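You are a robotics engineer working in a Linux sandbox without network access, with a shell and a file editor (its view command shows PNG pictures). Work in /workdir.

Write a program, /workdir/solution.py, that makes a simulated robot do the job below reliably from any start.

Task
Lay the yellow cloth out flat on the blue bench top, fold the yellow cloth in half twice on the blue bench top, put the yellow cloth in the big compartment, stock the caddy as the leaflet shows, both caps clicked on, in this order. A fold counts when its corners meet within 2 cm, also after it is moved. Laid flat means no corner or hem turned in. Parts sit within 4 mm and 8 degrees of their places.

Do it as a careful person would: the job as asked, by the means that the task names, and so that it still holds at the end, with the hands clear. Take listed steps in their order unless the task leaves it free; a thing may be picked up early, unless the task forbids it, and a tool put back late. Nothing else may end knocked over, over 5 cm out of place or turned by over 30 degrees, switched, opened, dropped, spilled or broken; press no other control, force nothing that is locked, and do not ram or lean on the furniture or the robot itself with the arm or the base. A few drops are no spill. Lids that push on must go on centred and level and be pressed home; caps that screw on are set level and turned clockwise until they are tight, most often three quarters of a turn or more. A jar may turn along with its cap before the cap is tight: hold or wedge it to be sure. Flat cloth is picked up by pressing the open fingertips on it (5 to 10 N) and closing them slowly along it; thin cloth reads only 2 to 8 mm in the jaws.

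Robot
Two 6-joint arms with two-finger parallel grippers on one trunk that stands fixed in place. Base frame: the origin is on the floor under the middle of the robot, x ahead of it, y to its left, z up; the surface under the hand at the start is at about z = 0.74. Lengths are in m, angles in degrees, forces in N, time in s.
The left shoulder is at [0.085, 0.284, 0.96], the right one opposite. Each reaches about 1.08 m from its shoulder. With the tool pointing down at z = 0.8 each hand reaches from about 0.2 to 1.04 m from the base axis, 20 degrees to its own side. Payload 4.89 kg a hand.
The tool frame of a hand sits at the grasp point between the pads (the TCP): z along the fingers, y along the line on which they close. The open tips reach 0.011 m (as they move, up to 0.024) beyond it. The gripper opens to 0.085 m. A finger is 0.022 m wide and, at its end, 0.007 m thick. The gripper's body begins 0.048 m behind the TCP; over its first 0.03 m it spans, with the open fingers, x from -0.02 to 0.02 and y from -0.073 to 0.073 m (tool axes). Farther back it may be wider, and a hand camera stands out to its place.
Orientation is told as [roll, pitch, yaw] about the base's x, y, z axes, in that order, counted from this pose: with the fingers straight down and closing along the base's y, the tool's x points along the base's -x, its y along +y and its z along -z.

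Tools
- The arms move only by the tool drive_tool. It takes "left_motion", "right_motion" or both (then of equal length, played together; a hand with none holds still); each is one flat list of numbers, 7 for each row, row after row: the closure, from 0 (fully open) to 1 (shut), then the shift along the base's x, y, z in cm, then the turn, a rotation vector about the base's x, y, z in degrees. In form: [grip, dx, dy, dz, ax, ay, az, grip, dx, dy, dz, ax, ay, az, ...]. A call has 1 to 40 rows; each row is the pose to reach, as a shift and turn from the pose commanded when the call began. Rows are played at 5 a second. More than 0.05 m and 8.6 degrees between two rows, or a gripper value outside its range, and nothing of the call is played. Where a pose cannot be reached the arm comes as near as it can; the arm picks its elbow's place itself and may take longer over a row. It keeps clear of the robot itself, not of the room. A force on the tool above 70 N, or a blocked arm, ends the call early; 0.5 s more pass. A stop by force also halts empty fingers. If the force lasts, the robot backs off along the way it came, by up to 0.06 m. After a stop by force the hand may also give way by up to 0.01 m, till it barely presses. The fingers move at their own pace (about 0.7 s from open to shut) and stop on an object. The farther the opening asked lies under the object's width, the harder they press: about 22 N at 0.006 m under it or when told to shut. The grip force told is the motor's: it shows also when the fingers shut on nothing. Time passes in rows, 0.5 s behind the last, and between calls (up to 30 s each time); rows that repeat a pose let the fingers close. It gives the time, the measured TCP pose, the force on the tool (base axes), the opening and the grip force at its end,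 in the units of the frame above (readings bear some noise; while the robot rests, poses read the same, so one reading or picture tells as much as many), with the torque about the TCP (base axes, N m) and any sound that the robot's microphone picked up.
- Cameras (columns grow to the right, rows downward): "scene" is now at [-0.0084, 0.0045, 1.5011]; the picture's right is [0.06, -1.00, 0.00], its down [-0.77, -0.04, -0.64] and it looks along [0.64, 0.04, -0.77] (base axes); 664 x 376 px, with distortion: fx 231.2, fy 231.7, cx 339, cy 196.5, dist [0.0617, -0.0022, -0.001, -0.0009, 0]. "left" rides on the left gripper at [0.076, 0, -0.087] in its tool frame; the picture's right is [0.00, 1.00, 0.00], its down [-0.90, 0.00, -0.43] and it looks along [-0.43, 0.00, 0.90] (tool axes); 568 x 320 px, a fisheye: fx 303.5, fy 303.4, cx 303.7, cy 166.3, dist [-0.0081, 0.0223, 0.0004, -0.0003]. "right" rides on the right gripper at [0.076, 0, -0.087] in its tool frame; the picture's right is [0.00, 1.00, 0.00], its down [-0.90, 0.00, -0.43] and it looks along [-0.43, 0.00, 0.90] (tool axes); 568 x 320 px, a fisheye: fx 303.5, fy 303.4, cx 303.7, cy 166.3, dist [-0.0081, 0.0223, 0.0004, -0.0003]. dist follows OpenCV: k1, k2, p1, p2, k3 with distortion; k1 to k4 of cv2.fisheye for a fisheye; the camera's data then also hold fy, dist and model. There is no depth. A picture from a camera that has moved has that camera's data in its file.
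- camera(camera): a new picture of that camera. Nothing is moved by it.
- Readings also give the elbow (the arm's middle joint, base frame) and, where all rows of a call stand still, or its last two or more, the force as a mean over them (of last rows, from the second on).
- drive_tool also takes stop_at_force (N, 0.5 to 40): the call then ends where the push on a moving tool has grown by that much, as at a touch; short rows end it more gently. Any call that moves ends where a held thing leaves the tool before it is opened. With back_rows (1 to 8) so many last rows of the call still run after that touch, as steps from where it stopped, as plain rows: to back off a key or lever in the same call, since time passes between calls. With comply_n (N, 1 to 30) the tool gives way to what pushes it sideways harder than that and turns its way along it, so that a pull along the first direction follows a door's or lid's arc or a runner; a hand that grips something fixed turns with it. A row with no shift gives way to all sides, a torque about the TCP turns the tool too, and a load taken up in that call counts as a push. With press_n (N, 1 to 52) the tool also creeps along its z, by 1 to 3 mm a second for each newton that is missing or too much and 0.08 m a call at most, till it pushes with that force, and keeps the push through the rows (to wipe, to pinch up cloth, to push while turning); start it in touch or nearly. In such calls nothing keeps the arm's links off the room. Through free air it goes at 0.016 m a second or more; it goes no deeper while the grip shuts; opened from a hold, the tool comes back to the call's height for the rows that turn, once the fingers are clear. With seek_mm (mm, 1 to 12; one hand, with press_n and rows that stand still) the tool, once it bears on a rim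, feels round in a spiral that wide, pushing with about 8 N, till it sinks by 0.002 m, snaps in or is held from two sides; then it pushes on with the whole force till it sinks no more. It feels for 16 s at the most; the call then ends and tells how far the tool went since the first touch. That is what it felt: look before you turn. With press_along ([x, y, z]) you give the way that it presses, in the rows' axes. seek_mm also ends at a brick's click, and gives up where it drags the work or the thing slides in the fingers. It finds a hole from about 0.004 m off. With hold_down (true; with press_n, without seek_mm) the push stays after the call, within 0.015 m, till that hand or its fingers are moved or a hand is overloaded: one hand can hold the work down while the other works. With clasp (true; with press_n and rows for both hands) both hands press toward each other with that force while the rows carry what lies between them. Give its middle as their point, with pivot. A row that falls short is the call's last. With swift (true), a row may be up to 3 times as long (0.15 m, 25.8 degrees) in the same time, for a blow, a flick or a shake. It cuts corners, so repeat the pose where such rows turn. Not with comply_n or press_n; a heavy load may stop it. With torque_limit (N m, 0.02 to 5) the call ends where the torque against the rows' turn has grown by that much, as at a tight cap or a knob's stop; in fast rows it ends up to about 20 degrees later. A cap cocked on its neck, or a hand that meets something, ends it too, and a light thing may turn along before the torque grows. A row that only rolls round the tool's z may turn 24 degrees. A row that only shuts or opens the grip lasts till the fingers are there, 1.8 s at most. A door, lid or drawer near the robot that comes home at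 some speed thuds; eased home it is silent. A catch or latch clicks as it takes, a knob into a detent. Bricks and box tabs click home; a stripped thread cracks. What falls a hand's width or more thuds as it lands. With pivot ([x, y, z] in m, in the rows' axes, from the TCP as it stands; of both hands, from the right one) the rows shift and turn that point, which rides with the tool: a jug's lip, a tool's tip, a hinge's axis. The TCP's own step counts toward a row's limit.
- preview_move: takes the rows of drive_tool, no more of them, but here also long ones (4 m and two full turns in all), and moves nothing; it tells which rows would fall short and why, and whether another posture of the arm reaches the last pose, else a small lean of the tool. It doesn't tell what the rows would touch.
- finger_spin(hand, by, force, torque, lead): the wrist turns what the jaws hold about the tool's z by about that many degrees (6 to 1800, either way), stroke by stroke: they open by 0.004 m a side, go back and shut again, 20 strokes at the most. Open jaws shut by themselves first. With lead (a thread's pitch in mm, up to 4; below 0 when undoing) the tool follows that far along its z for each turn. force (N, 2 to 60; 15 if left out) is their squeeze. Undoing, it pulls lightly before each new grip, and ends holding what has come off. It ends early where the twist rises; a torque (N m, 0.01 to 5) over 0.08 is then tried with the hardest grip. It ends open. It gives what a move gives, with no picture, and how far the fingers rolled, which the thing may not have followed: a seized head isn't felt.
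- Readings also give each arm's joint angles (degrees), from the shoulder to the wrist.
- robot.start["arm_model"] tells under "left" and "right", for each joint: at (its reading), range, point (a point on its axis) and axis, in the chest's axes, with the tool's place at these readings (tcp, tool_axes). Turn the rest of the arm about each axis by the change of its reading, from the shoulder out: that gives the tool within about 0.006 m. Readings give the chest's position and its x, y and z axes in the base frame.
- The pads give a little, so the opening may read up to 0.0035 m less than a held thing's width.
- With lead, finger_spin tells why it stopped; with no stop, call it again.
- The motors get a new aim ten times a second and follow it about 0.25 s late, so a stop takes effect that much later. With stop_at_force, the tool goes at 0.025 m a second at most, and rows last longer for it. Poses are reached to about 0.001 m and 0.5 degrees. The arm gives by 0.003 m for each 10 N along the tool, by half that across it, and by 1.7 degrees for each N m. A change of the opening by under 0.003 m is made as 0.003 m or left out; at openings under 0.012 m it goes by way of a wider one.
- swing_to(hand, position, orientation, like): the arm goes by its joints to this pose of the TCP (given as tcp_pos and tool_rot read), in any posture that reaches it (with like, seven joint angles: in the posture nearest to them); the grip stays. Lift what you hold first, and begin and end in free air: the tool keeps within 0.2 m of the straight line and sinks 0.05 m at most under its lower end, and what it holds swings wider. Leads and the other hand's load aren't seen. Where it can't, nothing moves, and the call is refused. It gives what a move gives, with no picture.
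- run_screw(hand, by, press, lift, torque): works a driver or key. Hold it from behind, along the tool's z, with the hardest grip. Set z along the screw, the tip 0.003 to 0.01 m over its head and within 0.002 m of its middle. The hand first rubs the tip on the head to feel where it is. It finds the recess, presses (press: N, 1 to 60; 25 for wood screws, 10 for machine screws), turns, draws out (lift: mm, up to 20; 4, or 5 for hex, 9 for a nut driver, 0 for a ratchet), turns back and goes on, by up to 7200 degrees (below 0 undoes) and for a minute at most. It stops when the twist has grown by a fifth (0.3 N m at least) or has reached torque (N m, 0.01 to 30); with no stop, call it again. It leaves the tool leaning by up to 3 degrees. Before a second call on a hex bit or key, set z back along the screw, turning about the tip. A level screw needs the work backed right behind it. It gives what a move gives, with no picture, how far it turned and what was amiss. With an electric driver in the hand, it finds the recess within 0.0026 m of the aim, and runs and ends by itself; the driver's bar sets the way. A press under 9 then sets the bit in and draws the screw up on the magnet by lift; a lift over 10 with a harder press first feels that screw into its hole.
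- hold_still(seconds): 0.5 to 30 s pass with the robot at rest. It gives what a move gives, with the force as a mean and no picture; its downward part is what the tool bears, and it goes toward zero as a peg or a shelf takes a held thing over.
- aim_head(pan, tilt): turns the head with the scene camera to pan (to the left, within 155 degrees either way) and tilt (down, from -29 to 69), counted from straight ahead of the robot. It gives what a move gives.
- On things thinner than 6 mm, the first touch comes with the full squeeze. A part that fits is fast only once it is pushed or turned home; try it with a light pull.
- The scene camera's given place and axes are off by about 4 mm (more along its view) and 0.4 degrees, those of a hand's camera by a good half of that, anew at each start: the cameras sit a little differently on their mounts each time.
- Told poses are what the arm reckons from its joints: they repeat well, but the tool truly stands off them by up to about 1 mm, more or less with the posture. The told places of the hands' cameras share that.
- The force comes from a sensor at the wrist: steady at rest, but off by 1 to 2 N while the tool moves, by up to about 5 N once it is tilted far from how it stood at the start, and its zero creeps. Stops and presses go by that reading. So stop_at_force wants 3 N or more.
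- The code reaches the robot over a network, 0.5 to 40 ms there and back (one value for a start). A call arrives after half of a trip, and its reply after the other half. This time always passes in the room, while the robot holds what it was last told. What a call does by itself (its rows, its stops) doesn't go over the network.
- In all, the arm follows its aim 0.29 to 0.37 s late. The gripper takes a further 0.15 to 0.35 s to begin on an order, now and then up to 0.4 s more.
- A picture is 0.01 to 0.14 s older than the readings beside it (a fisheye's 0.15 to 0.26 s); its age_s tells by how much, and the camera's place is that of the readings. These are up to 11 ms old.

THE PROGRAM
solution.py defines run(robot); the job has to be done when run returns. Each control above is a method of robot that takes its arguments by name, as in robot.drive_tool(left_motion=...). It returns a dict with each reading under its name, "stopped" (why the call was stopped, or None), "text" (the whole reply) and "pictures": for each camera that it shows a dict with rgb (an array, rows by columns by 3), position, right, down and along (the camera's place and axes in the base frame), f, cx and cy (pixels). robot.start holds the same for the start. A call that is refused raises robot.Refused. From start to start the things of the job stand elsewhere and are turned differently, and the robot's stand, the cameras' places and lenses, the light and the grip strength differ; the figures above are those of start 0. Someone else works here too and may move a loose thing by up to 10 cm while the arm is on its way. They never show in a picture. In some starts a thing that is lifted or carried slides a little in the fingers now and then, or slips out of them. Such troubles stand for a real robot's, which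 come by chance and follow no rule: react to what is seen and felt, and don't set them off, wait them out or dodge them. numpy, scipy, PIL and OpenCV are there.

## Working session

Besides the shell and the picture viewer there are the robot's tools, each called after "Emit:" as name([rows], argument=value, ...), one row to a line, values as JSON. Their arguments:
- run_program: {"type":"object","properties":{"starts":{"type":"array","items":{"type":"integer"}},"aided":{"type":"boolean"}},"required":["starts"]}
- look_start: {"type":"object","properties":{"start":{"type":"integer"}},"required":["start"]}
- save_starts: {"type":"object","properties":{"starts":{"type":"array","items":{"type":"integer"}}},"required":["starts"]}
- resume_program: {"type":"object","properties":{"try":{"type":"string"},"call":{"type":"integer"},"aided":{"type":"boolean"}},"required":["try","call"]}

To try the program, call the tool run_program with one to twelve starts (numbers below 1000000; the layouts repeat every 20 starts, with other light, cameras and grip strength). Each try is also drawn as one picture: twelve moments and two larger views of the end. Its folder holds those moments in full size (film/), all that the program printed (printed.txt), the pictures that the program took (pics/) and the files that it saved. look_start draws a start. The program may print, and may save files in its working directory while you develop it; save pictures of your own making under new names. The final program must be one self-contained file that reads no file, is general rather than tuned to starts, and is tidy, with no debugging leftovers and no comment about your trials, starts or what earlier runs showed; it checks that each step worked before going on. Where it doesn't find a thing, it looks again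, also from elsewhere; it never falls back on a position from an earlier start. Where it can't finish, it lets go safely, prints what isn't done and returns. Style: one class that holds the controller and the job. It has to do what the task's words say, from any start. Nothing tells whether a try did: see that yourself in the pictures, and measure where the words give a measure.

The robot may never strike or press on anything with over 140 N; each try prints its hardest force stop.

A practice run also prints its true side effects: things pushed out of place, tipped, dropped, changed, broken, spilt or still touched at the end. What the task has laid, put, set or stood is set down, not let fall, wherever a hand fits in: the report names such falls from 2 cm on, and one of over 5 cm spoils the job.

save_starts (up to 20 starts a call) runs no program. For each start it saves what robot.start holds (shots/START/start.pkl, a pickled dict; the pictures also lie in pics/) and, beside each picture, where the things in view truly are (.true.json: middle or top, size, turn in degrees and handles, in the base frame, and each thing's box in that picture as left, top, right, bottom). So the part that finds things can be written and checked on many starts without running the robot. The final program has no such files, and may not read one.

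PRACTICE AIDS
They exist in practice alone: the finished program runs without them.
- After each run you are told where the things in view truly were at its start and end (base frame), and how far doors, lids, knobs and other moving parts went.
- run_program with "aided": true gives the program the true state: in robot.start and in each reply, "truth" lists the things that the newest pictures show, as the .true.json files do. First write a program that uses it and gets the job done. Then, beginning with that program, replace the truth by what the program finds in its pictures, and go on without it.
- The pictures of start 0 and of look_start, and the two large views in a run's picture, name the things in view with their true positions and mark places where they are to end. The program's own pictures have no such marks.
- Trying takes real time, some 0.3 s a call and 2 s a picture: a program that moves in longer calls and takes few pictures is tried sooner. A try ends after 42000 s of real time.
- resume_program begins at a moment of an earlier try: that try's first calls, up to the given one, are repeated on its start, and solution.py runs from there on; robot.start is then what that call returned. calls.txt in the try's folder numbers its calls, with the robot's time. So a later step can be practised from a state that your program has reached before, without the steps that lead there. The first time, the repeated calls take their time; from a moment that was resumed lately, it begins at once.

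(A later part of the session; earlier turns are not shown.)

```bash
cd /workdir; tail -c +16001 src/50_cloth*
```

```text
rasp(cloth, corner) for corner in (a, b)], outward, False

    def choose_hold(self, cloth, tried):
        """The best hold within reach: grasps, rotations, which way to lay the cloth the same side up, and if it is a hem."""
        for _, (left, right), outward, by_hem in sorted(self.cloth_holds(cloth, tried), key=lambda hold: -hold[0])[:10]:
            grasps, turn = {"left": left, "right": right}, wrap(90 - heading(left[0] - right[0]))
            on_bench = read_map(self.free_grid, self.free, [left[0], right[0]]).min() > 0.5
            rots = on_bench and self.pinch_turns(grasps, turn)
            if rots and self.can_travel({hand: self.pinch_pose(grasps[hand], rots[hand], 0, 0) for hand in HANDS}, 0.9):
                return grasps, rots, way(0 if way(heading(outward) + turn)[0] > 0 else 180), by_hem
        return None

    def iron_hem(self, forward):
        """Stroke out the hem that the hands have just let go of."""
        starts = {hand: xyz(self.tip_of(hand)[:2] + 0.008 * forward, BENCH_Z) for hand in HANDS}
        rots = dict(self.rot)
        self.follow(*({hand: (*tips_at(hand, starts[hand] + up * UP, rots[hand]), 1.0) for hand in HANDS}
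                      for up in (0.04, 0.03, 0.004)), step=0.012)
        stroke = {hand: xyz(forward + [0, 0.1 * SIDE[hand]], 0) for hand in HANDS}
        self.drive({hand: [(1.0, self.pos[hand] + length * stroke[hand], self.rot[hand])
                           for length in (0, 0, 0, 0, 0.01, 0.02, 0.03, 0.042)] for hand in HANDS},
                   press_n=4, press_along=[0, 0, -1])
        self.follow({hand: (self.pos[hand] + 0.06 * UP,) for hand in HANDS}, step=0.02)

    def spread_out(self, forward, by_hem):
        """Hang the pinched cloth between the hands and lay it on the free piece of bench, the held side leading."""
        path = LAY_BY_HEM if by_hem else LAY_BY_POINTS
        back, up, _ = path[0]
        end = self.zone + forward * (CLOTH / 2 - HEM_BITE)
        lifted, rots = self.swing_cloth(self.over_edge(end) if forward[0] > 0 else end - back * forward, 90, BENCH_Z + up)
        if lifted and all(map(self.has_cloth, HANDS)):
            self.pull_taut()
        if forward[0] > 0:
            held = all(map(self.has_cloth, HANDS))
            path = self.edge_path(end, up) + path[-1:] if held else ((end[0] - self.over_edge(end)[0], up, 0),) + path[-2:]
        laid = lifted and self.lay_down(self.pair_ends(end, 90), rots, forward, path)
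        self.let_go(HANDS, 0.045)
        if laid and by_hem:
            self.iron_hem(forward)
        self.cloth_at, self.laid_toward = (self.zone, CLOTH + 0.03), forward

    def shake_out(self, cloth, tried):
        """Lift the cloth by one place with one hand and draw it out on the free piece of bench."""
        corners = sorted(cloth.corners, key=lambda corner: sum(dist(corner.at, spot) < 0.04 for spot in tried) - corner.odds)
        for corner in corners:
            hand = "right" if corner.at[1] < self.zone[1] + 0.3 else "left"
            grasps = {hand: self.point_grasp(cloth, corner)}
            rots = self.pinch_turns(grasps)
            if rots:
                break
        else:
            return
        tried.append(corner.at)
        if self.pinch(grasps, rots):
            self.carry({hand: tips_at(hand, xyz(self.tip_of(hand), BENCH_Z + 0.46), rots[hand])})
            self.lay_down({hand: self.zone - [0.13, 0]}, rots, way(180), LAY_BY_ONE_POINT)
            self.let_go([hand])
            self.cloth_at, self.laid_toward = (self.zone + [0.05, 0], 0.4), np.zeros(2)
            tried.clear()

    def lay_flat(self):
        """Spread the cloth again and again till it lies flat; gives its survey."""
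        tried, widest, stalls, ironed = [], 0.0, 0, 0
        for _ in range(LAYS):
            cloth = self.survey_cloth()
            if cloth is None or (self.zone is None and not self.choose_zone()):
                return None
            if is_flat(cloth, max(ironed - 1, 0)):
                return cloth
            stalls = 0 if cloth.spread > min(widest + 0.06, 0.65) else stalls + 1
            widest = max(widest, cloth.spread)
            plan = self.choose_hold(cloth, tried) if stalls < 3 else None
            if plan is None:
                self.shake_out(cloth, tried)
                widest, stalls = 0.0, 0
            elif self.pinch(*plan[:2], gather=0.0 if plan[3] else 0.012):
                self.spread_out(*plan[2:])
                ironed += plan[3]
                tried.clear()
            else:
                tried += [spot for spot, _, _ in plan[0].values()]
        return None

    # ------------------------------------------------------------ folding and stowing the cloth

    def overhang_spot(self):
        """Where the halved cloth's open corner is to overhang, so that the scooping hand keeps clear of the parts."""
        obstacles = self.obstacles()
        for aside in (0.11, 0.09, 0.07, 0.05):
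            hem = np.array([self.bench_edge - SCOOP_TRACK, self.zone[1] + aside])
            if hand_clearance(obstacles, *scoop_pose(scoop_path(hem)[1], SCOOP_OPENING), SCOOP_OPENING) > 0.012:
                break
        return np.array([self.bench_edge - OVERHANG, hem[1]])

    def fold_once(self, cloth):
        """Lift the cloth by the middles of its left and right side, and draw it on over the bench's edge so that
        the halves lie on each other."""
        corners = corners_from(cloth, way(90))
        middles = corners[:2].mean(0), corners[2:].mean(0)
        line, forward = unit(middles[0] - middles[1]), way(STRIP_HEADING - 90)
        grasps = {hand: (middle - SIDE[hand] * 0.015 * line + 0.001 * across(line), across(line), 0.045)
                  for hand, middle in zip(HANDS, middles)}
        rots = self.pinch_turns(grasps, wrap(STRIP_HEADING - heading(line)))
        if not (rots and self.pinch(grasps, rots, cloth)):
            return
        end, height = self.overhang_spot() - CLOTH / 2 * way(STRIP_HEADING) + TRAIL * forward, CLOTH / 2 + 0.03
        lifted, rots = self.swing_cloth(self.over_edge(end), STRIP_HEADING, BENCH_Z + height)
        if lifted and all(map(self.has_cloth, HANDS)) and self.lay_down(
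                self.pair_ends(end, STRIP_HEADING), rots, forward, self.edge_path(end, height)):
            self.open_and_leave(HANDS, 0.026, 0.025 * forward)
        else:
            self.let_go(HANDS)
        self.cloth_at = end - 0.06 * forward, CLOTH

    def scoop(self, hem):
        """Take both layers of an overhanging corner by their faces; tells if the right hand has them."""
        path = [{"right": (*scoop_pose(tip, SCOOP_OPENING), closure(SCOOP_OPENING))} for tip in scoop_path(hem)]
        if not (self.travel(path[0], 0.9) and self.follow(*path[1:], step=0.005, stop_at_force=8)):
            return False
        self.follow(*({"right": (*scoop_pose(scoop_path(hem)[-1], max(gap, 0.006)), closure(gap))}
                      for gap in (0.07, 0.058, 0.046, 0.035, 0.025, 0.015, 0.015, 0, 0)), step=0.02)
        return self.gap("right") > 1.6 * CLOTH_THICK

    def unscoop(self, hem):
        path = scoop_path(hem)
        self.follow({"right": scoop_pose(path[-1], 0.006)},
                    *({"right": (*scoop_pose(tip, 0.04), closure(0.04))} for tip in (path[-1], path[-1], path[0])), step=0.01)

    def fold_again(self, cloth):
        """Take the halved cloth by both corners of its left end, and lay them on those of its right end."""
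        crease = corners_from(cloth, way(90))[[0, 3]]
        outward = unit(crease[0] - crease[1])
        near = across(outward)
        ends = {hand: [reach_of(cloth, crease.mean(0) + inset * near, side * outward, 0.008) for side in (1, -1)]
                for hand, inset in (("left", 0.016), ("right", 0.105))}
        hem = crossing(ends["right"][0], near, np.array([self.bench_edge - SCOOP_TRACK, 0]), way(90))
        grasps = {"left": (ends["left"][0] + (END_OPENING / 2 - END_BITE) * outward, outward, END_OPENING)}
        rots = {hand: yawed(heading(outward) + 90 * SIDE[hand]) for hand in HANDS}
        self.travel({"left": (xyz(crease[0] + [0.06, 0.2], 1.0), rots["left"])}, 1.0)
        scooped = self.scoop(hem)
        starts = {"right": self.tip_of("right")[:2]}
        upright = tips_at("right", xyz(starts["right"] - 0.007 * outward - 0.003 * near, BENCH_Z + 0.012), leaned(rots["right"], -near, 4))
        if not (scooped and self.follow({"right": upright}) and self.pinch(grasps, rots, layers=2)):
            self.park("left")
            self.unscoop(hem)
            return
        starts["left"] = self.tip_of("left")[:2]
        stations = [{} for _ in FOLD_ARC]
        for hand, (end, goal) in ends.items():
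            length = dist(end, goal) - 2 * (end - starts[hand]) @ outward + (0.014 if hand == "left" else 0.006)
            for station, (share, up, roll, lean) in zip(stations, FOLD_ARC):
                rot = leaned(rots[hand], outward, roll) if hand == "right" else leaned(rots[hand], near, lean)
                station[hand] = tips_at(hand, xyz(starts[hand] - share * length * outward, BENCH_Z + up), rot)
        if self.carry(*stations, step=0.012):
            self.open_and_leave(HANDS, 0.024, -0.035 * outward)
        else:
            self.let_go(HANDS)
        self.cloth_at = crease[1] + CLOTH / 4 * (outward + near), 0.2

    def stow(self, cloth):
        """Draw the folded cloth by its outer fold over the caddy's wall into the big compartment.

        It is never hung up, for its inner layers would slide out."""
        corners = corners_from(cloth, way(90))
        facing, lead = unit(corners[:2].sum(0) - corners[2:].sum(0)), across(self.far_side())
        start = reach_of(cloth, corners.mean(0), facing) + (FOLD_OPENING / 2 - FOLD_BITE) * facing
        grasps, rots = {"left": (start, facing, FOLD_OPENING)}, {"left": yawed(heading(facing) - 90)}
        self.park("right")
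        if not self.pinch(grasps, rots, cloth, layers=4):
            return
        wall, middle = self.caddy[:2] - CADDY_HALF[0] * lead, placed(self.caddy, COMPARTMENT_AT)
        first, last = start - AXLE * facing, wall - (AXLE + 0.06) * lead
        track = bezier(first, first + 0.05 * facing, last - 0.06 * lead, last, count=24)
        ways = np.vstack([unit(track[2:] - track[:-2]), lead])
        bend = track[1:] + AXLE * ways
        heights = np.interp((wall - bend) @ lead, (0.06, 0.14), (CADDY_RIM + 0.035, BENCH_Z + 0.022))
        tips = [*np.c_[bend, heights], xyz(wall + 0.05 * lead, CADDY_RIM + 0.03), xyz(middle - 0.03 * lead, CADDY_RIM + 0.015),
                xyz(middle + 0.04 * lead, CADDY_FLOOR + 0.018), xyz(middle + 0.062 * lead, CADDY_FLOOR + 0.01)]
        if self.carry(*({"left": tips_at("left", tip, yawed(heading(forward) - 90))}
                        for tip, forward in itertools.zip_longest(tips, ways, fillvalue=lead)), step=0.012):
            self.open_and_leave(["left"], 0.024)
        else:
            self.let_go(["left"])
        self.cloth_at = middle, 0.2

    def is_stowed(self, cloth):
        return np.abs(seen_from(self.caddy, cloth.edge) - COMPARTMENT_AT).max() < COMPARTMENT_HALF + 0.008

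    def work_on(self, cloth, step, was_ready, is_done):
        """Do a step on the cloth, again if it left the cloth as it was; gives the survey that shows it done, or None."""
        for _ in range(4):
            step(cloth)
            cloth = self.survey_cloth()
            if cloth and is_done(cloth):
                return cloth
            if not (cloth and was_ready(cloth)):
                break
        return None

    def put_cloth_away(self):
        """Lay the cloth flat, fold it twice and stow it, from the beginning again if a fold fails; tells if it is done."""
        stages = ((self.fold_once, lambda cloth: is_flat(cloth, LAYS), is_halved), (self.fold_again, is_halved, is_quartered),
                  (self.stow, is_quartered, self.is_stowed))
        for _ in range(3):
            cloth = self.lay_flat()
            if cloth is None:
                break
            for stage in stages:
                cloth = cloth and self.work_on(cloth, *stage)
            if cloth:
                return True
        return False
```

```bash
cd /workdir; cat src/60_stock* src/80_job* src/90_main*
```

```text
    # ------------------------------------------------------------ looking at the caddy and the parts

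    def empty_holes(self):
        return [name for name in HOLES if name not in self.stocked]

    def view_from(self, hand, spot, height, yaw=0.0):
        """A picture with the hand upright, so high over the bench that a spot shows above the fingertips."""
        pos = xyz(spot + way(yaw) * (0.076 - 0.17 * (height + 0.087)), BENCH_Z + height)
        self.travel({hand: (pos, within_reach(hand, pos, yawed(yaw)), 0.0)}, 0.94)
        return self.look(hand)

    def find_caddy(self):
        """Look for the caddy with the head, then with the left hand, and measure it from close by."""
        spots = [(x, y) for x in (0.55, 0.75) for y in (0.15, 0.4, -0.1)]
        rough = self.caddy if self.caddy is not None else spot_caddy(self.look("scene"), (0.65, 0.1), (0.35, 0.6))
        for spot in ([] if rough is None else [placed(rough, INSERT_AT)]) + spots:
            view = self.view_from("left", np.array(spot), 0.3)
            rough = spot_caddy(view, spot, 0.25)
            if rough is None:
                continue
            view = self.view_from("left", placed(rough, INSERT_AT), 0.22)
            frame, _, share = fit_caddy([view], rough, self.empty_holes(), 0.008)
            if share > 0.4:
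                self.caddy = frame
                return True
        return False

    def calibrate(self, hand):
        """Learn how a hand's camera sits, from pictures of the insert's holes at several heights and yaws."""
        views = [self.view_from(hand, placed(self.caddy, INSERT_AT), *stand) for stand in CALIBRATION_STANDS[hand]]
        frame, trim, share = fit_caddy(views, self.caddy, self.empty_holes(), 0.008, calibrate=True)
        if share > 0.6:
            self.trim[hand] = self.trim[hand] + trim
            if hand == "left":
                self.caddy = frame
                self.white = np.median([insert_colour(trimmed(view, trim), frame) for view in views], 0)
        return share > 0.6

    def far_side(self):
        """The direction across the caddy that leads away from the robot."""
        side = way(self.caddy[2] + 90)
        return side * np.sign(side @ self.caddy[:2])

    def floor_at(self, spot):
        """The height of what a part would stand on."""
        for frame, middle, half, z in ((self.caddy, INSERT_AT, INSERT_HALF, INSERT_TOP),
                                       (self.caddy, (0, 0), CADDY_HALF, CADDY_FLOOR + 0.008),
                                       (self.tray, (0, 0), TRAY_HALF, TRAY_FLOOR)):
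            if frame is not None and (np.abs(seen_from(frame, spot) - middle) < half).all():
                return z
        return BENCH_Z

    def locate(self, name, views, grid):
        """The likeliest pose of a part that doesn't clash with the others, and its likeness."""
        part = PARTS[name]

        def fits(height, count, fit):
            spots = colour_peaks(views, part.colour, grid, TRAY_FLOOR + height, radius_at(part, part.mark), count)
            found = [fit(spot, self.floor_at(spot)) for spot in spots]
            return [(pose, score) for pose, score in found if not any(
                dist(middle_of(part, pose)[:2], middle_of(PARTS[other], known)[:2]) < 0.4 * (part.width + PARTS[other].width)
                for other, known in self.parts.items())]

        found = fits(part.mark, 8, lambda spot, z: settle(views, part, (xyz(spot, z), UP), 0.004 + part.width / 3))
        best = max([score for _, score in found], default=0)
        if best < (0.65 if name in CAP_SEATS else 0.42):
            lying = fits(part.width / 2, 4, lambda spot, z: settle_lying(views, part, spot, z))
            found += [(pose, score) for pose, score in lying if score > 0.42]
        return max(found, key=lambda fit: fit[1], default=(None, 0))

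    def find_parts(self, names):
        """Look along the front of the caddy for these parts, then round it; tells if all were found."""
        far, middle = self.far_side(), self.caddy[:2]
        front = middle - 0.19 * far
        rounds = [[(front + across(far) * aside - far * back, height) for aside, back, height in stands] for stands in (
            ((-0.19, 0.03, 0.24), (-0.06, 0.06, 0.24), (0.06, 0.02, 0.24), (0.19, 0.06, 0.24)),
            ((0.3, 0.04, 0.3), (0.12, 0.09, 0.2), (0.0, -0.03, 0.2), (-0.12, 0.09, 0.2), (-0.3, 0.04, 0.3)),
            ((-0.35, -0.17, 0.3), (-0.15, -0.13, 0.3), (0.0, -0.17, 0.3), (0.15, -0.13, 0.3), (0.35, -0.17, 0.3)))]
        for name in names:
            self.parts.pop(name, None)
        views = []
        for stands in rounds:
            views += [study(self.view_from("left", *stand), self.white) for stand in stands]
            if len(views) == len(stands) or self.tray is None:
                self.tray = spot_tray(views, front)
            grid = make_grid(np.mean([spot for spot, _ in stands], 0), (0.2, 0.52), 0.003)
            for name in sorted(set(names) - set(self.parts), key=lambda name: (PARTS[name].colour == "white", name)):
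                pose, score = self.locate(name, views, grid)
                if score > 0.33:
                    self.parts[name] = pose
            if set(names) <= set(self.parts):
                return True
        return False

    def measure(self, name, pose, reach, view=None, **options):
        """A part's pose in the left camera's picture, within a reach of where it should be; None if it isn't there."""
        view = view or study(self.look("left"), self.white)
        pose, score = settle([view], PARTS[name], pose, reach, **options)
        return pose if score > 0.24 else None

    def obstacles(self, *ignored):
        """Points on the parts, the tray, the caddy and the leaflet that stands behind it."""
        points = [mantle(PARTS[name], pose, np.linspace(0, PARTS[name].height, 12), 16)[0].reshape(-1, 3)
                  for name, pose in self.parts.items() if name not in ignored]
        points += [at_height(placed(self.caddy, rectangle(CADDY_HALF)), z) for z in (CADDY_RIM, CADDY_RIM - 0.015)]
        points += [at_height(placed(self.caddy, make_grid(INSERT_AT, INSERT_HALF, 0.012).xy.reshape(-1, 2)), INSERT_TOP)]
        if self.tray is not None:
            points += [at_height(placed(self.tray, rectangle(np.subtract(TRAY_HALF, wall))), TRAY_RIM) for wall in (0, 0.003)]
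        far = self.far_side()
        points += [[xyz(self.caddy[:2] + far * (0.12 + 0.37 * up) + across(far) * aside, BENCH_Z + up)
                    for up in np.arange(0.09, 0.28, 0.02) for aside in np.arange(-0.3, 0.31, 0.02)]]
        return np.vstack(points)

    # ------------------------------------------------------------ stocking the caddy

    def best_pose(self, choices, opening, floor, obstacles):
        """Of (cost, positions, rotation) for the left hand, the one that has the most room for the least cost."""
        obstacles = obstacles[np.linalg.norm(obstacles[:, :2] - choices[0][1][0][:2], axis=1) < 0.35]
        best = (-np.inf, None, None)
        for cost, places, rot in sorted(choices, key=lambda choice: choice[0]):
            if best[0] > 0.012 - cost:
                break
            room = min(hand_clearance(obstacles, pos, rot, opening) for pos in places)
            worth = min(room, 0.004) + min(room, 0.012) / 1.5 - cost
            worth -= 10 * max(floor + 0.0015 - hand_points(places[0], rot, opening)[:, 2].min(), 0)
            worth -= max(0.02 - arm_slack("left", xyz(places[-1], 0.96), rot), 0)
            best = max(best, (worth, places, rot), key=lambda choice: choice[0])
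        return best[1:]

    def choose_grasp(self, name):
        """The left hand's pose for taking a part: upright from any side, or leaning over the top of a lying one."""
        part, (foot, axis) = PARTS[name], self.parts[name]
        if axis[2] > 0.7:
            turns = [(2e-5 * abs(yaw), yawed(yaw) * pitched(part.lean)) for yaw in range(-100, 101, 10)]
        else:
            turns = [(1e-4 * (60 - lean), yawed(heading(axis)) * pitched(lean)) for lean in (60, 50, 40)]
        grip = foot + part.grip * axis
        choices = [(cost + 0.2 * abs(aside) + 0.3 * less,
                    [grip + rot.apply([aside, 0, tip_reach(part.width) - part.depth + less])], rot)
                   for cost, rot in turns for aside in (0, -0.005, 0.005)
                   for less in np.arange(0, 0.0061 if axis[2] > 0.7 else 0.0141, 0.002)]
        return self.best_pose(choices, part.width + 0.011, self.floor_at(foot[:2]), self.obstacles(name))

    def holds(self, name):
        return abs(self.gap("left") - PARTS[name].width + PARTS[name].squeeze / 2) < PARTS[name].squeeze / 2 + 0.003 and (
            self.reading["left_grasp_force"] > 2)

    def pick_up(self, name):
        """Take a part with the left hand; gives its pose in the hand's axes, or None."""
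        part, opening = PARTS[name], closure(PARTS[name].width + 0.011)
        for _ in range(3):
            planned = self.parts[name]
            (pos,), rot = self.choose_grasp(name)
            top = max(planned[0][2] + part.height * planned[1][2], planned[0][2] + part.width / 2)
            above = (top + 0.015 - hand_points(pos, rot, part.width)[:, 2].min()) * UP
            self.travel({"left": (pos + above, rot, opening)}, 0.91)
            pose = self.measure(name, planned, 0.025)
            if pose is None:
                break
            self.parts[name] = pose
            if dist(pose[0], planned[0]) > 0.005:
                continue
            pos = pos + pose[0] - planned[0]
            down = self.follow({"left": (pos + 0.9 * above,)}, {"left": (pos,)}, step=0.005, stop_at_force=6)
            close_by = self.measure(name, pose, 0.012)
            if down and close_by and dist(close_by[0], pose[0]) < 0.003:
                self.follow(*[{"left": (None, None, closure(part.width - part.squeeze))}] * 2)
                pos, rot = self.measured("left")
                if self.holds(name) and self.move("left", pos + 0.02 * UP, step=0.007) and self.holds(name):
                    return rot.inv().apply([(pose[0] + close_by[0]) / 2 - pos, pose[1]])
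                self.move("left", grip=opening)
            self.move("left", pos + above, step=0.02)
        self.parts.pop(name)
        return None

    def seat_of(self, name):
        """Where a part's foot belongs, and the height at which it meets its hole or neck."""
        if name in CAP_SEATS:
            base, seat = CAP_SEATS[name]
            return self.parts[base][0] + seat * UP, CADDY_FLOOR + PARTS[base].height
        return xyz(placed(self.caddy, HOLES[name][:2]), CADDY_FLOOR), INSERT_TOP

    def carry_over(self, name, hold, seat, rim):
        """Take the held part, upright and from the roomiest side, to where the camera sees past it to its seat."""
        choices = []
        for yaw in range(-110, 111, 10):
            rot = yawed(yaw) * pitched(-math.degrees(math.atan2(hold[1][0], hold[1][2])))
            home, sight = seat - rot.apply(hold[0]), rot.apply([0.3, 0, -1])
            above = home + (max(rim + 0.05, 0.87) - seat[2]) * UP
            camera = above + rot.apply(CAMERA_AT)
            aside = seat - camera - sight * (rim - camera[2]) / sight[2]
            choices.append((2e-5 * abs(yaw), [home, home + 0.03 * UP, above, above + xyz(aside, 0)], rot))
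        places, rot = self.best_pose(choices, PARTS[name].width + 0.011, BENCH_Z,
                                     self.obstacles(name, *CAP_SEATS.get(name, ())))
        return self.travel({"left": (places[-1], rot)}, 0.878 + places[0][2] - seat[2]) and self.holds(name)

    def take_aim(self, name, hold):
        """Measure the held part and its hole or neck in one picture; gives the hold anew, None if the seat is gone."""
        view = study(self.look("left"), self.white)
        if name in CAP_SEATS:
            base = CAP_SEATS[name][0]
            pose = self.measure(base, self.parts[base], 0.005, view, floor=INSERT_TOP)
            if pose is None:
                return None
            self.parts[base] = pose
        else:
            frame, _, share = fit_caddy([view], self.caddy, self.empty_holes(), 0.003)
            if share < 0.3:
                return None
            self.caddy = frame
        pos, rot = self.measured("left")
        pose = self.measure(name, (pos + rot.apply(hold[0]), UP), 0.006, view, directions=(rot.apply([0, 1, 0]), UP))
        return hold if pose is None else np.array([rot.inv().apply(pose[0] - pos), hold[1]])

    def lower_in(self, name, hold):
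        """Lower the held part into its hole or onto its neck, feeling round if it bears on the rim."""
        seat, rim = self.seat_of(name)
        home = seat - self.rot["left"].apply(hold[0])
        ring = [0.0013 * way(angle) for angle in range(0, 360, 60)] + [0.0026 * way(angle) for angle in range(15, 360, 30)]

        def height():
            return self.measured("left")[0][2] - home[2]

        for aside in [np.zeros(2)] + (ring if name in CAP_SEATS else []):
            goal = home + xyz(aside, 0)
            self.follow({"left": (xyz(goal, self.pos["left"][2] + 0.003),)},
                        {"left": (goal + (rim - seat[2] + 0.005) * UP,)}, step=0.015)
            self.move("left", goal - 0.004 * UP, step=0.003, stop_at_force=5)
            if name not in CAP_SEATS and height() > 0.008 and self.holds(name):
                self.press(["left"], 10, 5, seek_mm=5)
            if not self.holds(name) or height() < (0.0045 if name in CAP_SEATS else 0.008):
                return self.holds(name)
        return False

    def release(self, name):
        part = PARTS[name]
        self.move("left", grip=closure(part.width + 0.011))
        self.move("left", self.pos["left"] + (part.height - part.grip + part.depth + 0.022) * UP, step=0.015)

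    def put_back(self, name, hold):
        """Stand the held part where it was taken from."""
        spot = middle_of(PARTS[name], self.parts[name])[:2]
        foot = xyz(spot, self.floor_at(spot))
        if self.carry_over(name, hold, foot, foot[2]):
            home = foot - self.rot["left"].apply(hold[0])
            self.follow({"left": (xyz(home, self.pos["left"][2]),)}, {"left": (home + 0.03 * UP,)}, step=0.02)
            self.move("left", home - 0.006 * UP, step=0.003, stop_at_force=4)
        self.release(name)
        self.parts[name] = foot, UP

    def in_place(self, name, view=None):
        """Tells if the left camera sees a part standing where it belongs."""
        seat = self.seat_of(name)[0]
        pose = self.measure(name, (seat, UP), 0.008, view, floor=INSERT_TOP)
        if pose is None or dist(pose[0], seat) > 0.0035:
            return False
        self.parts[name] = pose
        return True

    def click_on(self, name):
        """Press on a seated cap with the shut fingertips, harder and harder, till it clicks."""
        clicks = self.clicks
        top = self.parts[name][0] + (PARTS[name].height + TIP) * UP
        self.follow({"left": (top + 0.015 * UP, yawed(yaw_of(self.rot["left"])), 1.0)}, {"left": (None, None, 1.0)})
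        self.move("left", top + 0.003 * UP, step=0.004)
        for force in (10, 22, 36, 52, 52):
            if self.clicks == clicks:
                self.press(["left"], force, 6)
        self.move("left", self.pos["left"] + 0.035 * UP, step=0.012)
        return self.clicks > clicks

    def stock(self, name):
        """Bring one part to its place in the caddy; tells if it is there, and clicked on if it is a cap."""
        if name in CAP_SEATS and CAP_SEATS[name][0] not in self.stocked:
            return False
        for _ in range(5):
            if name not in self.parts and not self.find_parts([name]):
                return False
            hold = self.pick_up(name)
            if hold is None:
                continue
            clicks, aimed = self.clicks, None
            if self.carry_over(name, hold, *self.seat_of(name)):
                aimed = self.take_aim(name, hold)
            if aimed is not None and self.lower_in(name, aimed):
                self.release(name)
                if self.in_place(name):
                    self.stocked.add(name)
                    return name not in CAP_SEATS or self.clicks > clicks or self.click_on(name)
                self.parts.pop(name)
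            elif self.holds(name):
                self.put_back(name, hold)
                self.find_caddy()
            else:
                self.release(name)
                self.parts.pop(name)
        return False

    # ------------------------------------------------------------ the job

    def park(self, *hands):
        self.travel({hand: (xyz((0.42, 0.6 * SIDE[hand]), 1.05), yawed(0), 0.0) for hand in hands}, 0.95)

    def get_ready(self):
        """Find the things of the job and calibrate the hands' cameras; tells if the caddy was measured."""
        self.cloth_at = self.search_cloth()
        if not any(self.find_caddy() and self.calibrate("left") for _ in range(3)):
            return False
        self.find_parts(list(PARTS))
        self.park("left")
        self.calibrate("right")
        return True

    def stock_caddy(self):
        """Stock the caddy in the leaflet's order; gives the names of the parts that didn't get to their places."""
        self.park("right")
        self.find_caddy()
        self.find_parts(list(PARTS))
        missing = [name for name in PARTS if not self.stock(name)]
        return missing

    def run(self):
        undone = ["finding the caddy, and all that follows"]
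        try:
            if self.get_ready():
                undone = ["folding and stowing the cloth", "stocking the caddy"]
                if self.put_cloth_away():
                    undone.pop(0)
                undone[-1:] = ["stocking the " + name for name in self.stock_caddy()]
            self.park(*HANDS)
        except self.robot.Refused as refusal:
            print("A call was refused:", refusal)
        print("Not done: " + "; ".join(undone) if undone else "The job is done.")


def run(robot):
    CaddyJob(robot).run()
```

```bash
cd /workdir; cat dev/tail.py dev/common.py dev/x24.py dev/x27.py dev/rs.sh dev/off.py; ls; ls tries 2>/dev/null | tail -20
```

```text
# ================= DEV ONLY =================
import os, time, sys, pickle, traceback
START = int(os.getcwd().split('start')[-1]) if 'start' in os.getcwd() else 0
LOG = open('log.txt', 'w', buffering=1) if 'runs' in os.getcwd() else sys.stdout
def log(*a): print(*a, file=LOG)
def f3(v, n=3): return '[' + ' '.join(f'{x:.{n}f}' for x in np.ravel(v)) + ']'
class Proxy:
    def __init__(s, r):
        s.r = r; s.start = r.start; s.Refused = r.Refused; s.n = 0; s.truth = {}; s.keep(r.start); s.t0 = time.time(); s.npic = 0; s.last = None; s.lc = ''; s.show = True
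    def keep(s, rep):
        for t in rep.get('truth', []) or []: s.truth[t['name']] = t
    def cloth(s):
        t = s.truth.get('yellow cloth')
        if not t: return ''
        c = np.array(t['own_corners']); c[:, 2] -= 0.74
        return 'cloth ' + ''.join(f3(x * 1000, 0) for x in c) + f" open {t['lies_open']} top {1000*(t['top_z']-.74):.0f}"
    def __getattr__(s, name):
        def call(**kw):
            rep = getattr(s.r, name)(**kw); s.n += 1; s.keep(rep)
            who = sys._getframe(1); names = []
            while who:
                if who.f_code.co_name not in ('drive', 'follow', 'move', 'run', '<module>', 'look', '<listcomp>', '<genexpr>', 'exp', 'g', 'travel', 'carry') and 'solution' in who.f_code.co_filename: names.append(who.f_code.co_name)
                who = who.f_back
            tag = '<'.join(names[:2])
            if name == 'camera':
                s.npic += 1
                pickle.dump(dict(pic=rep['pictures'][kw['camera']], cam=kw['camera'], truth=dict(s.truth), tag=tag, reading=getattr(s,'last',None)), open(f'p{s.n:03d}.pkl', 'wb'))
                log(f'#{s.n} camera {kw["camera"]} {tag}')
            elif 't' in rep:
                s.last = {k: v for k, v in rep.items() if k not in ('pictures', 'truth', 'text')}
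                hs = [h for h in HANDS if h + '_motion' in kw or kw.get('hand') == h] or list(HANDS)
                extra = [f'{k}: {str(v)[:110]}' for k, v in rep.items() if k not in s.start and k not in ('truth', 'pictures') and 'joints allow' not in k and 'mean force' not in k]
                log(f'#{s.n} t{rep["t"]} {tag}', *[f'{h[0].upper()}{f3(rep[h+"_tcp_pos"],4)}{f3(rep[h+"_tool_rot"],0)} F{f3(rep[h+"_wrist_force"],1)} T{f3(rep[h+"_ft_torque"],2)} g{1000*rep[h+"_finger_gap"]:.1f}/{rep[h+"_grasp_force"]:.0f}' for h in hs],
                    ('STOP ' + rep['stopped'][:90]) if rep['stopped'] else '', *extra)
                c = s.cloth()
                if c != getattr(s, 'lc', '') and getattr(s,'show',True): log('      ', c)
                s.lc = c
            return rep
        return call
def run(robot):
    p = Proxy(robot); job = CaddyJob(p)
    try: exp(job, p)
    except Exception: log(traceback.format_exc()); print(traceback.format_exc()[-90:])
    log('wall', round(time.time() - p.t0))
RUN = int(os.path.basename(os.getcwd())[:3]) if 'runs' in os.getcwd() else 0
def corners(p): return np.array(p.truth['yellow cloth']['own_corners'])
def pinch2(j, G, opening, press=7, slow=0, h=0.83):
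    j.travel({k:(xyz(at,BENCH_Z+TIP+0.015),yawed(y),closure(opening)) for k,(at,y) in G.items()},h)
    j.follow({k:(xyz(at,BENCH_Z+TIP+0.003-0.011*(opening/0.085)**2.5),) for k,(at,y) in G.items()},step=0.005)
    seq=[opening,opening]+(list(np.arange(opening-slow,0.0135,-slow)) if slow else [])+[0,0]
    j.drive({k:[(closure(o),j.pos[k],j.rot[k]) for o in seq] for k in G},press_n=press)
TN={'tube cap':'swab tube cap'}
def st(p,n):
    t=p.truth.get(TN.get(n,n))
    return f"{n}: {f3(np.array(t['centre'])*1000,0)} z{t['foot_top_z']} tilt {t['tilt']}" if t else n+' ?'
def spy(name, fmt=lambda r: ''):
    f=globals()[name]
    def g(*a,**k):
        t0=time.process_time(); r=f(*a,**k); log('   ..',name,fmt(r),'%.1fs'%(time.process_time()-t0)); return r
    globals()[name]=g
def spym(j,name,fmt=str):
    f=getattr(j,name)
    def g(*a,**k):
        r=f(*a,**k); log('  >',name,*[x for x in a if isinstance(x,str)],'->',fmt(r)); return r
    setattr(j,name,g)
def spread(p):
    if 'yellow cloth' not in p.truth: return ''
    C=corners(p); D=np.linalg.norm(C[:,None]-C[None],axis=-1); return f3(D[np.triu_indices(4,1)]*1000,0)+' z'+f3((C[:,2]-.74)*1000,0)+' open %.2f'%p.truth['yellow cloth']['lies_open']
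def near(p,q):
    if 'yellow cloth' not in p.truth: return f3(q*1000,0)
    d=np.linalg.norm(corners(p)[:,:2]-q,axis=1); return 'c%d+%.0f'%(d.argmin(),d.min()*1000)
def watch(j,p):
    def sv(c):
        if c is None: return None
        q=c.quad
        return '%.2f '%c.spread+('' if q is None else f3(q.sides*1000,0)+' wavy %.1f blunt %.1f '%(q.wavy*1000,q.blunt*1000))+'| '+spread(p)
    spym(j,'survey_cloth',sv)
    spym(j,'choose_hold',lambda r:r and ' '.join(near(p,g[0])+'(%.0f)'%yaw_of(r[1][h]) for h,g in r[0].items())+(' whole' if r[3] else '')+(' far' if r[2][0]>0 else ' near'))
    spym(j,'pinch',lambda r:f'{r} {j.gap("left")*1000:.1f} {j.gap("right")*1000:.1f}')
    spym(j,'pull_taut',lambda r:'%.3f'%dist(j.tip_of('left'),j.tip_of('right')))
    spym(j,'lay_down',lambda r:f'{r} {j.gap("left")*1000:.1f} {j.gap("right")*1000:.1f}')
    spym(j,'choose_zone',lambda r:f3(j.zone)+' edge %.3f'%j.bench_edge)
    for n in ('shake_out','fold_once','fold_again','stow','lower_in','in_place','click_on','put_back','find_parts','carry_over','calibrate','find_caddy'): spym(j,n)
    for n in ('pick_up','take_aim'): spym(j,n,lambda r:None if r is None else f3(r*1000,1))
    spy('fit_caddy',lambda r:f3(r[0],4)+f3(r[1]*1000,1)+'%.2f'%r[2]); spy('has_moved',str)
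    f0=j.iron_hem
    def iron(fw):
        C=corners(p); o=[]
        for h in HANDS:
            t=j.tip_of(h)[:2]; c=C[np.linalg.norm(C[:,:2]-t,axis=1).argmin()]; o.append(f3([(c[:2]-t)@fw*1000,(c[1]-t[1])*SIDE[h]*1000,(c[2]-.74)*1000],0))
        log('  > released',*o,spread(p)); return f0(fw)
    j.iron_hem=iron
def restore(j,run):
    L=open(f'/workdir/runs/{run}/log.txt').read().split('\n'); import re
    fits=[[np.array(x.split(),float) for x in re.findall(r'\[([^\]]*)\]',l)] for l in L if '.. fit_caddy' in l]
    j.caddy=fits[1][0]; j.trim={'left':fits[1][1]/1000,'right':fits[2][1]/1000}
    j.zone=np.array([l for l in L if 'choose_zone' in l][0].split('[')[1].split(']')[0].split(),float); j.free[:]=True; j.bench_edge=float([l for l in L if 'choose_zone ->' in l][0].split()[-1])
def cs(p): return ''.join(f3((c-[0,0,.74])*1000,0) for c in corners(p))
def p_edge(run): return pickle.load(open(f'/workdir/runs/{run}/p034.pkl','rb'))['truth']['blue bench top']['top'][0]-0.392
def tips(j): return ' tips '+''.join(f3(j.tip_of(h)*1000-[0,0,740],0) for h in HANDS)
def mx(p): return ' max %.0f'%(1000*np.linalg.norm(corners(p)[:,None]-corners(p),axis=-1).max())
def watch2(j,p,pics=True):
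    G=lambda:f'{j.gap("left")*1e3:.1f} {j.gap("right")*1e3:.1f} '
    spym(j,'feel_edge',lambda r:'RES edge %.1f'%(1000*(j.bench_edge-p.truth['blue bench top']['top'][0]+.39)) if 'blue bench top' in p.truth else j.bench_edge)
    spym(j,'can_travel'); sc=j.scoop; ol=j.open_and_leave; ca=j.carry
    def scoop(hem):
        log('RES hem',f3(hem*1000,0),'over',f3(np.sort(j.bench_edge-corners(p)[:,0])[2:]*1000,0)); r=sc(hem); log('RES scoop',r,G(),cs(p),tips(j))
        if pics: j.look('right')
        return r
    def leave(hands,o,on=(0,0)):
        if np.any(on) or j.tip_of('left')[1]>j.zone[1]+.3: log('RES held',G(),cs(p),mx(p),tips(j))
        if pics and np.any(on) and on[1]<-.01: j.look('left'); j.look('right')
        return ol(hands,o,on)
    def carry(*a,**k):
        if sys._getframe(1).f_code.co_name in('fold_again','stow'):
            log('RES lift',G(),cs(p),tips(j))
            if pics: j.look('left')
        return ca(*a,**k)
    j.scoop=scoop; j.open_and_leave=leave; j.carry=carry
def exp(j, p):
    global LAYS; LAYS=11; p.show=False; watch(j,p); watch2(j,p)
    wo=j.work_on; first=[1]
    def work(c,step,*a):
        if first: log('RES flat',spread(p)); first.clear()
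        r=wo(c,step,*a); log('RES',r is not None,cs(p),mx(p))
        if r is None: raise SystemError('fold bad')
        return r
    j.work_on=work; sk=j.stock
    def stock(n):
        r=sk(n); log('RES',r,st(p,n)); return r
    j.stock=stock; de=j.draw_over_edge
    def draw(end,length):
        if length>.2: j.look('right'); j.look('left')
        return de(end,length)
    j.draw_over_edge=draw; lf=j.lay_flat
    def lay():
        r=lf()
        if r is None: raise SystemError('not flat')
        return r
    j.lay_flat=lay
    j.run()
def pv(j,p,stations):
    return p.r.preview_move(**{h+'_motion':j.motion(h,[(.5,*s[h][:2]) for s in stations]) for h in stations[0]})['text'][:130].replace('would fall short','').replace('the arm would meet','')
def exp(j, p):
    p.show=False; restore(j,'040_start%d'%START); watch(j,p); watch2(j,p)
    p.truth['blue bench top']=pickle.load(open('/workdir/runs/040_start%d/p002.pkl'%START,'rb'))['truth']['blue bench top']
    j.cloth_at=j.zone,CLOTH+.03; j.bench_edge=p.truth['blue bench top']['top'][0]-.3993; c=j.survey_cloth()
    for e in (.28,.275,.27): R=[scoop_pose(t,SCOOP_OPENING) for t in scoop_path(np.array([e-SCOOP_TRACK,-.15]))]; log('RES pv',e,pv(j,p,[{'right':r} for r in R]))
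    dr=j.drive
    def drive(rows,**k):
        if 'press_n' in k and list(rows)==['left']: j.look('left'); log('RES before',cs(p),tips(j)); r=dr(rows,**k); j.look('left'); return r
        return dr(rows,**k)
    j.drive=drive
    for step,ok in ((j.fold_once,is_halved),(j.fold_again,is_quartered),(j.stow,j.is_stowed)):
        step(c); c=j.survey_cloth(); log('RES',ok(c),cs(p),mx(p))
        if not ok(c): break
#!/bin/sh
# summary of runs: rs.sh 020 [pattern]
for r in /workdir/runs/$1_*; do echo "== $(basename $r)"; grep -E "${2:-RES|  > |wall|Error|STOP}" $r/log.txt | grep -v -E "(carry_over|in_place|lower_in|click_on|calibrate [a-z]*|find_caddy|find_parts) .*True|pull_taut.*STOP" | sed 's/  > //; s/survey_cloth ->/S/; s/choose_hold ->/P/' | cut -c1-${3:-125}; done
import sys,glob,pickle,os,importlib.util,numpy as np,cv2
sys.path.insert(0,'/workdir/dev')
from mont import mont
src=''.join(open(f).read() for f in sorted(glob.glob('/workdir/src/*.py')))
exec(compile(src,'src','exec'))
def load(run,n):
    d=pickle.load(open(f'/workdir/runs/{run}/p{n:03d}.pkl','rb')); v=make_view(d['pic']); v.truth=d['truth']; v.reading=d['reading']; v.tag=d['tag']; v.cam=d['cam']; return v
def nums(run): return [int(os.path.basename(f)[1:-4]) for f in sorted(glob.glob(f'/workdir/runs/{run}/p[0-9]*.pkl'))]
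def bgr(a): return np.ascontiguousarray(np.clip(a,0,255).astype(np.uint8)[...,::-1])
def f3(v,n=3): return '['+' '.join(f'{x:.{n}f}' for x in np.ravel(v))+']'
TN={'tube cap':'swab tube cap'}
def true_pose(v,name):
    t=v.truth.get(TN.get(name,name))
    if t is None or t['tilt']>5: return None
    return xyz(t['centre'],t['foot_top_z'][0]),UP
RUNS18=sorted(os.path.basename(d) for d in glob.glob('/workdir/runs/018_*'))
SPOTS=np.array([(0.1,0.03),(0.1,0.0),(0.1,0.06),(0.1,-0.025),(0.06,-0.035),(0.14,-0.035),(0.06,0.028),(0.14,0.028)])
_W={}
def prep(run,n):
    if run not in _W:
        V=[load(run,k) for k in ((2,4,6,8) if run<'019' else [n for n in nums(run)[:14] if 'calibrate' in load(run,n).tag and load(run,n).cam=='left'])]
        f,trim,_=fit_caddy(V,spot_caddy(V[1],(0.62,0.15),0.3),list(HOLES),0.008,True)
        _W[run]=(f,trim,np.median([[np.median(read_picture(v.rgb[...,k],project(trimmed(v,trim),np.insert(placed(f,SPOTS),2,INSERT_TOP,1)))) for k in range(3)] for v in V],0))
    f,trim,white=_W[run]; v=trimmed(load(run,n),trim); r=v.reading
    v.pos,v.rot,v.gap=np.array(r['left_tcp_pos']),Rotation.from_euler('xyz',r['left_tool_rot'],degrees=True),r['left_finger_gap']
    v.valid=np.float32(~finger_shadow(v,v.pos,v.rot,v.gap))
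    return study(v,white)
__pycache__
build.sh
dev
pics
runs
shots
solution.py
src
start0
tmp
```

```bash
cd /workdir; dev/rs.sh 047 'RES|  > |Error|STOP|reach' 220; grep -n "swab\|tube cap" runs/040_start84/log.txt | head -20
```

```text
== 047_start89
S 0.96 [290 288 288 287] wavy 4.6 blunt 6.9 | [288 412 287 285 401 289] z[2 2 4 21] open 0.96
RES pv 0.28 every row is in reach
RES pv 0.275 every row is in reach
RES pv 0.27 right hand : row 2, 3 (row 2:  the robot's body; short by 0.005 m and 0.0 degrees; another postu
pinch -> True 2.8 2.5
lay_down -> True 2.8 2.5
RES held 2.8 2.5  [406 -500 5][361 -212 -12][360 -210 -20][408 -500 1]  max 295  tips [483 -208 13][528 -461 13]
fold_once -> None
S 0.49 [296 150 292 136] wavy 5.5 blunt 9.1 | [291 294 5 8 292 295] z[5 -14 -21 1] open 0.50
RES True [406 -499 5][361 -212 -14][359 -210 -21][408 -500 1]  max 295
RES hem [364 -209] over [20 22]
RES scoop True 85.3 2.5  [405 -499 4][353 -217 24][354 -216 23][408 -499 1]  tips [553 11 236][365 -234 5]
RES before [401 -494 4][359 -243 37][360 -241 38][404 -495 1]  tips [479 -201 3][369 -241 12]
pinch -> True 6.8 2.5
RES lift 6.8 2.5  [400 -493 4][359 -243 37][360 -241 38][403 -494 1]  tips [482 -215 24][369 -241 12]
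RES held 6.8 2.5  [398 -492 4][409 -500 35][410 -500 38][401 -492 1]  max 39  tips [532 -469 16][414 -483 16]
fold_again -> None
S 0.26 [156 147 153 149] wavy 4.1 blunt 8.6 | [28 27 4 5 27 26] z[3 5 9 1] open 0.27
RES True [398 -492 3][409 -518 5][408 -516 9][401 -492 1]  max 28
RES before [398 -492 3][409 -518 5][408 -516 9][401 -492 1]  tips [458 -359 4][420 -600 286]
pinch -> True 2.8 85.3
RES lift 2.8 85.3  [393 -486 2][399 -505 4][397 -503 8][396 -487 1]  tips [459 -369 26][420 -600 286]
RES held 2.8 85.3  [565 120 11][566 105 15][566 107 20][567 115 9]  max 16  tips [654 232 18][420 -600 286]
stow -> None
S 0.28 [158 159 148 158] wavy 3.9 blunt 9.9 | [15 15 5 5 12 14] z[11 15 20 9] open 0.25
RES True [565 119 11][566 105 15][566 107 20][566 115 9]  max 15
327:  > pick_up swab tube -> [-1.3 0.2 -66.9 5.2 1.7 1000.0]
329:  > carry_over swab tube -> True
332:  > take_aim swab tube -> [-1.3 1.4 -67.9 5.2 1.7 1000.0]
336:  > lower_in swab tube -> True
340:  > in_place swab tube -> False
365:  > pick_up swab tube -> None
392:  > pick_up swab tube -> None
419:  > pick_up swab tube -> None
444:  > pick_up swab tube -> None
445:RES False swab tube: [595 -40 787] z[0.748, 0.827] tilt 0
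466:RES False tube cap: [418 7 752] z[0.744, 0.76] tilt 0
```

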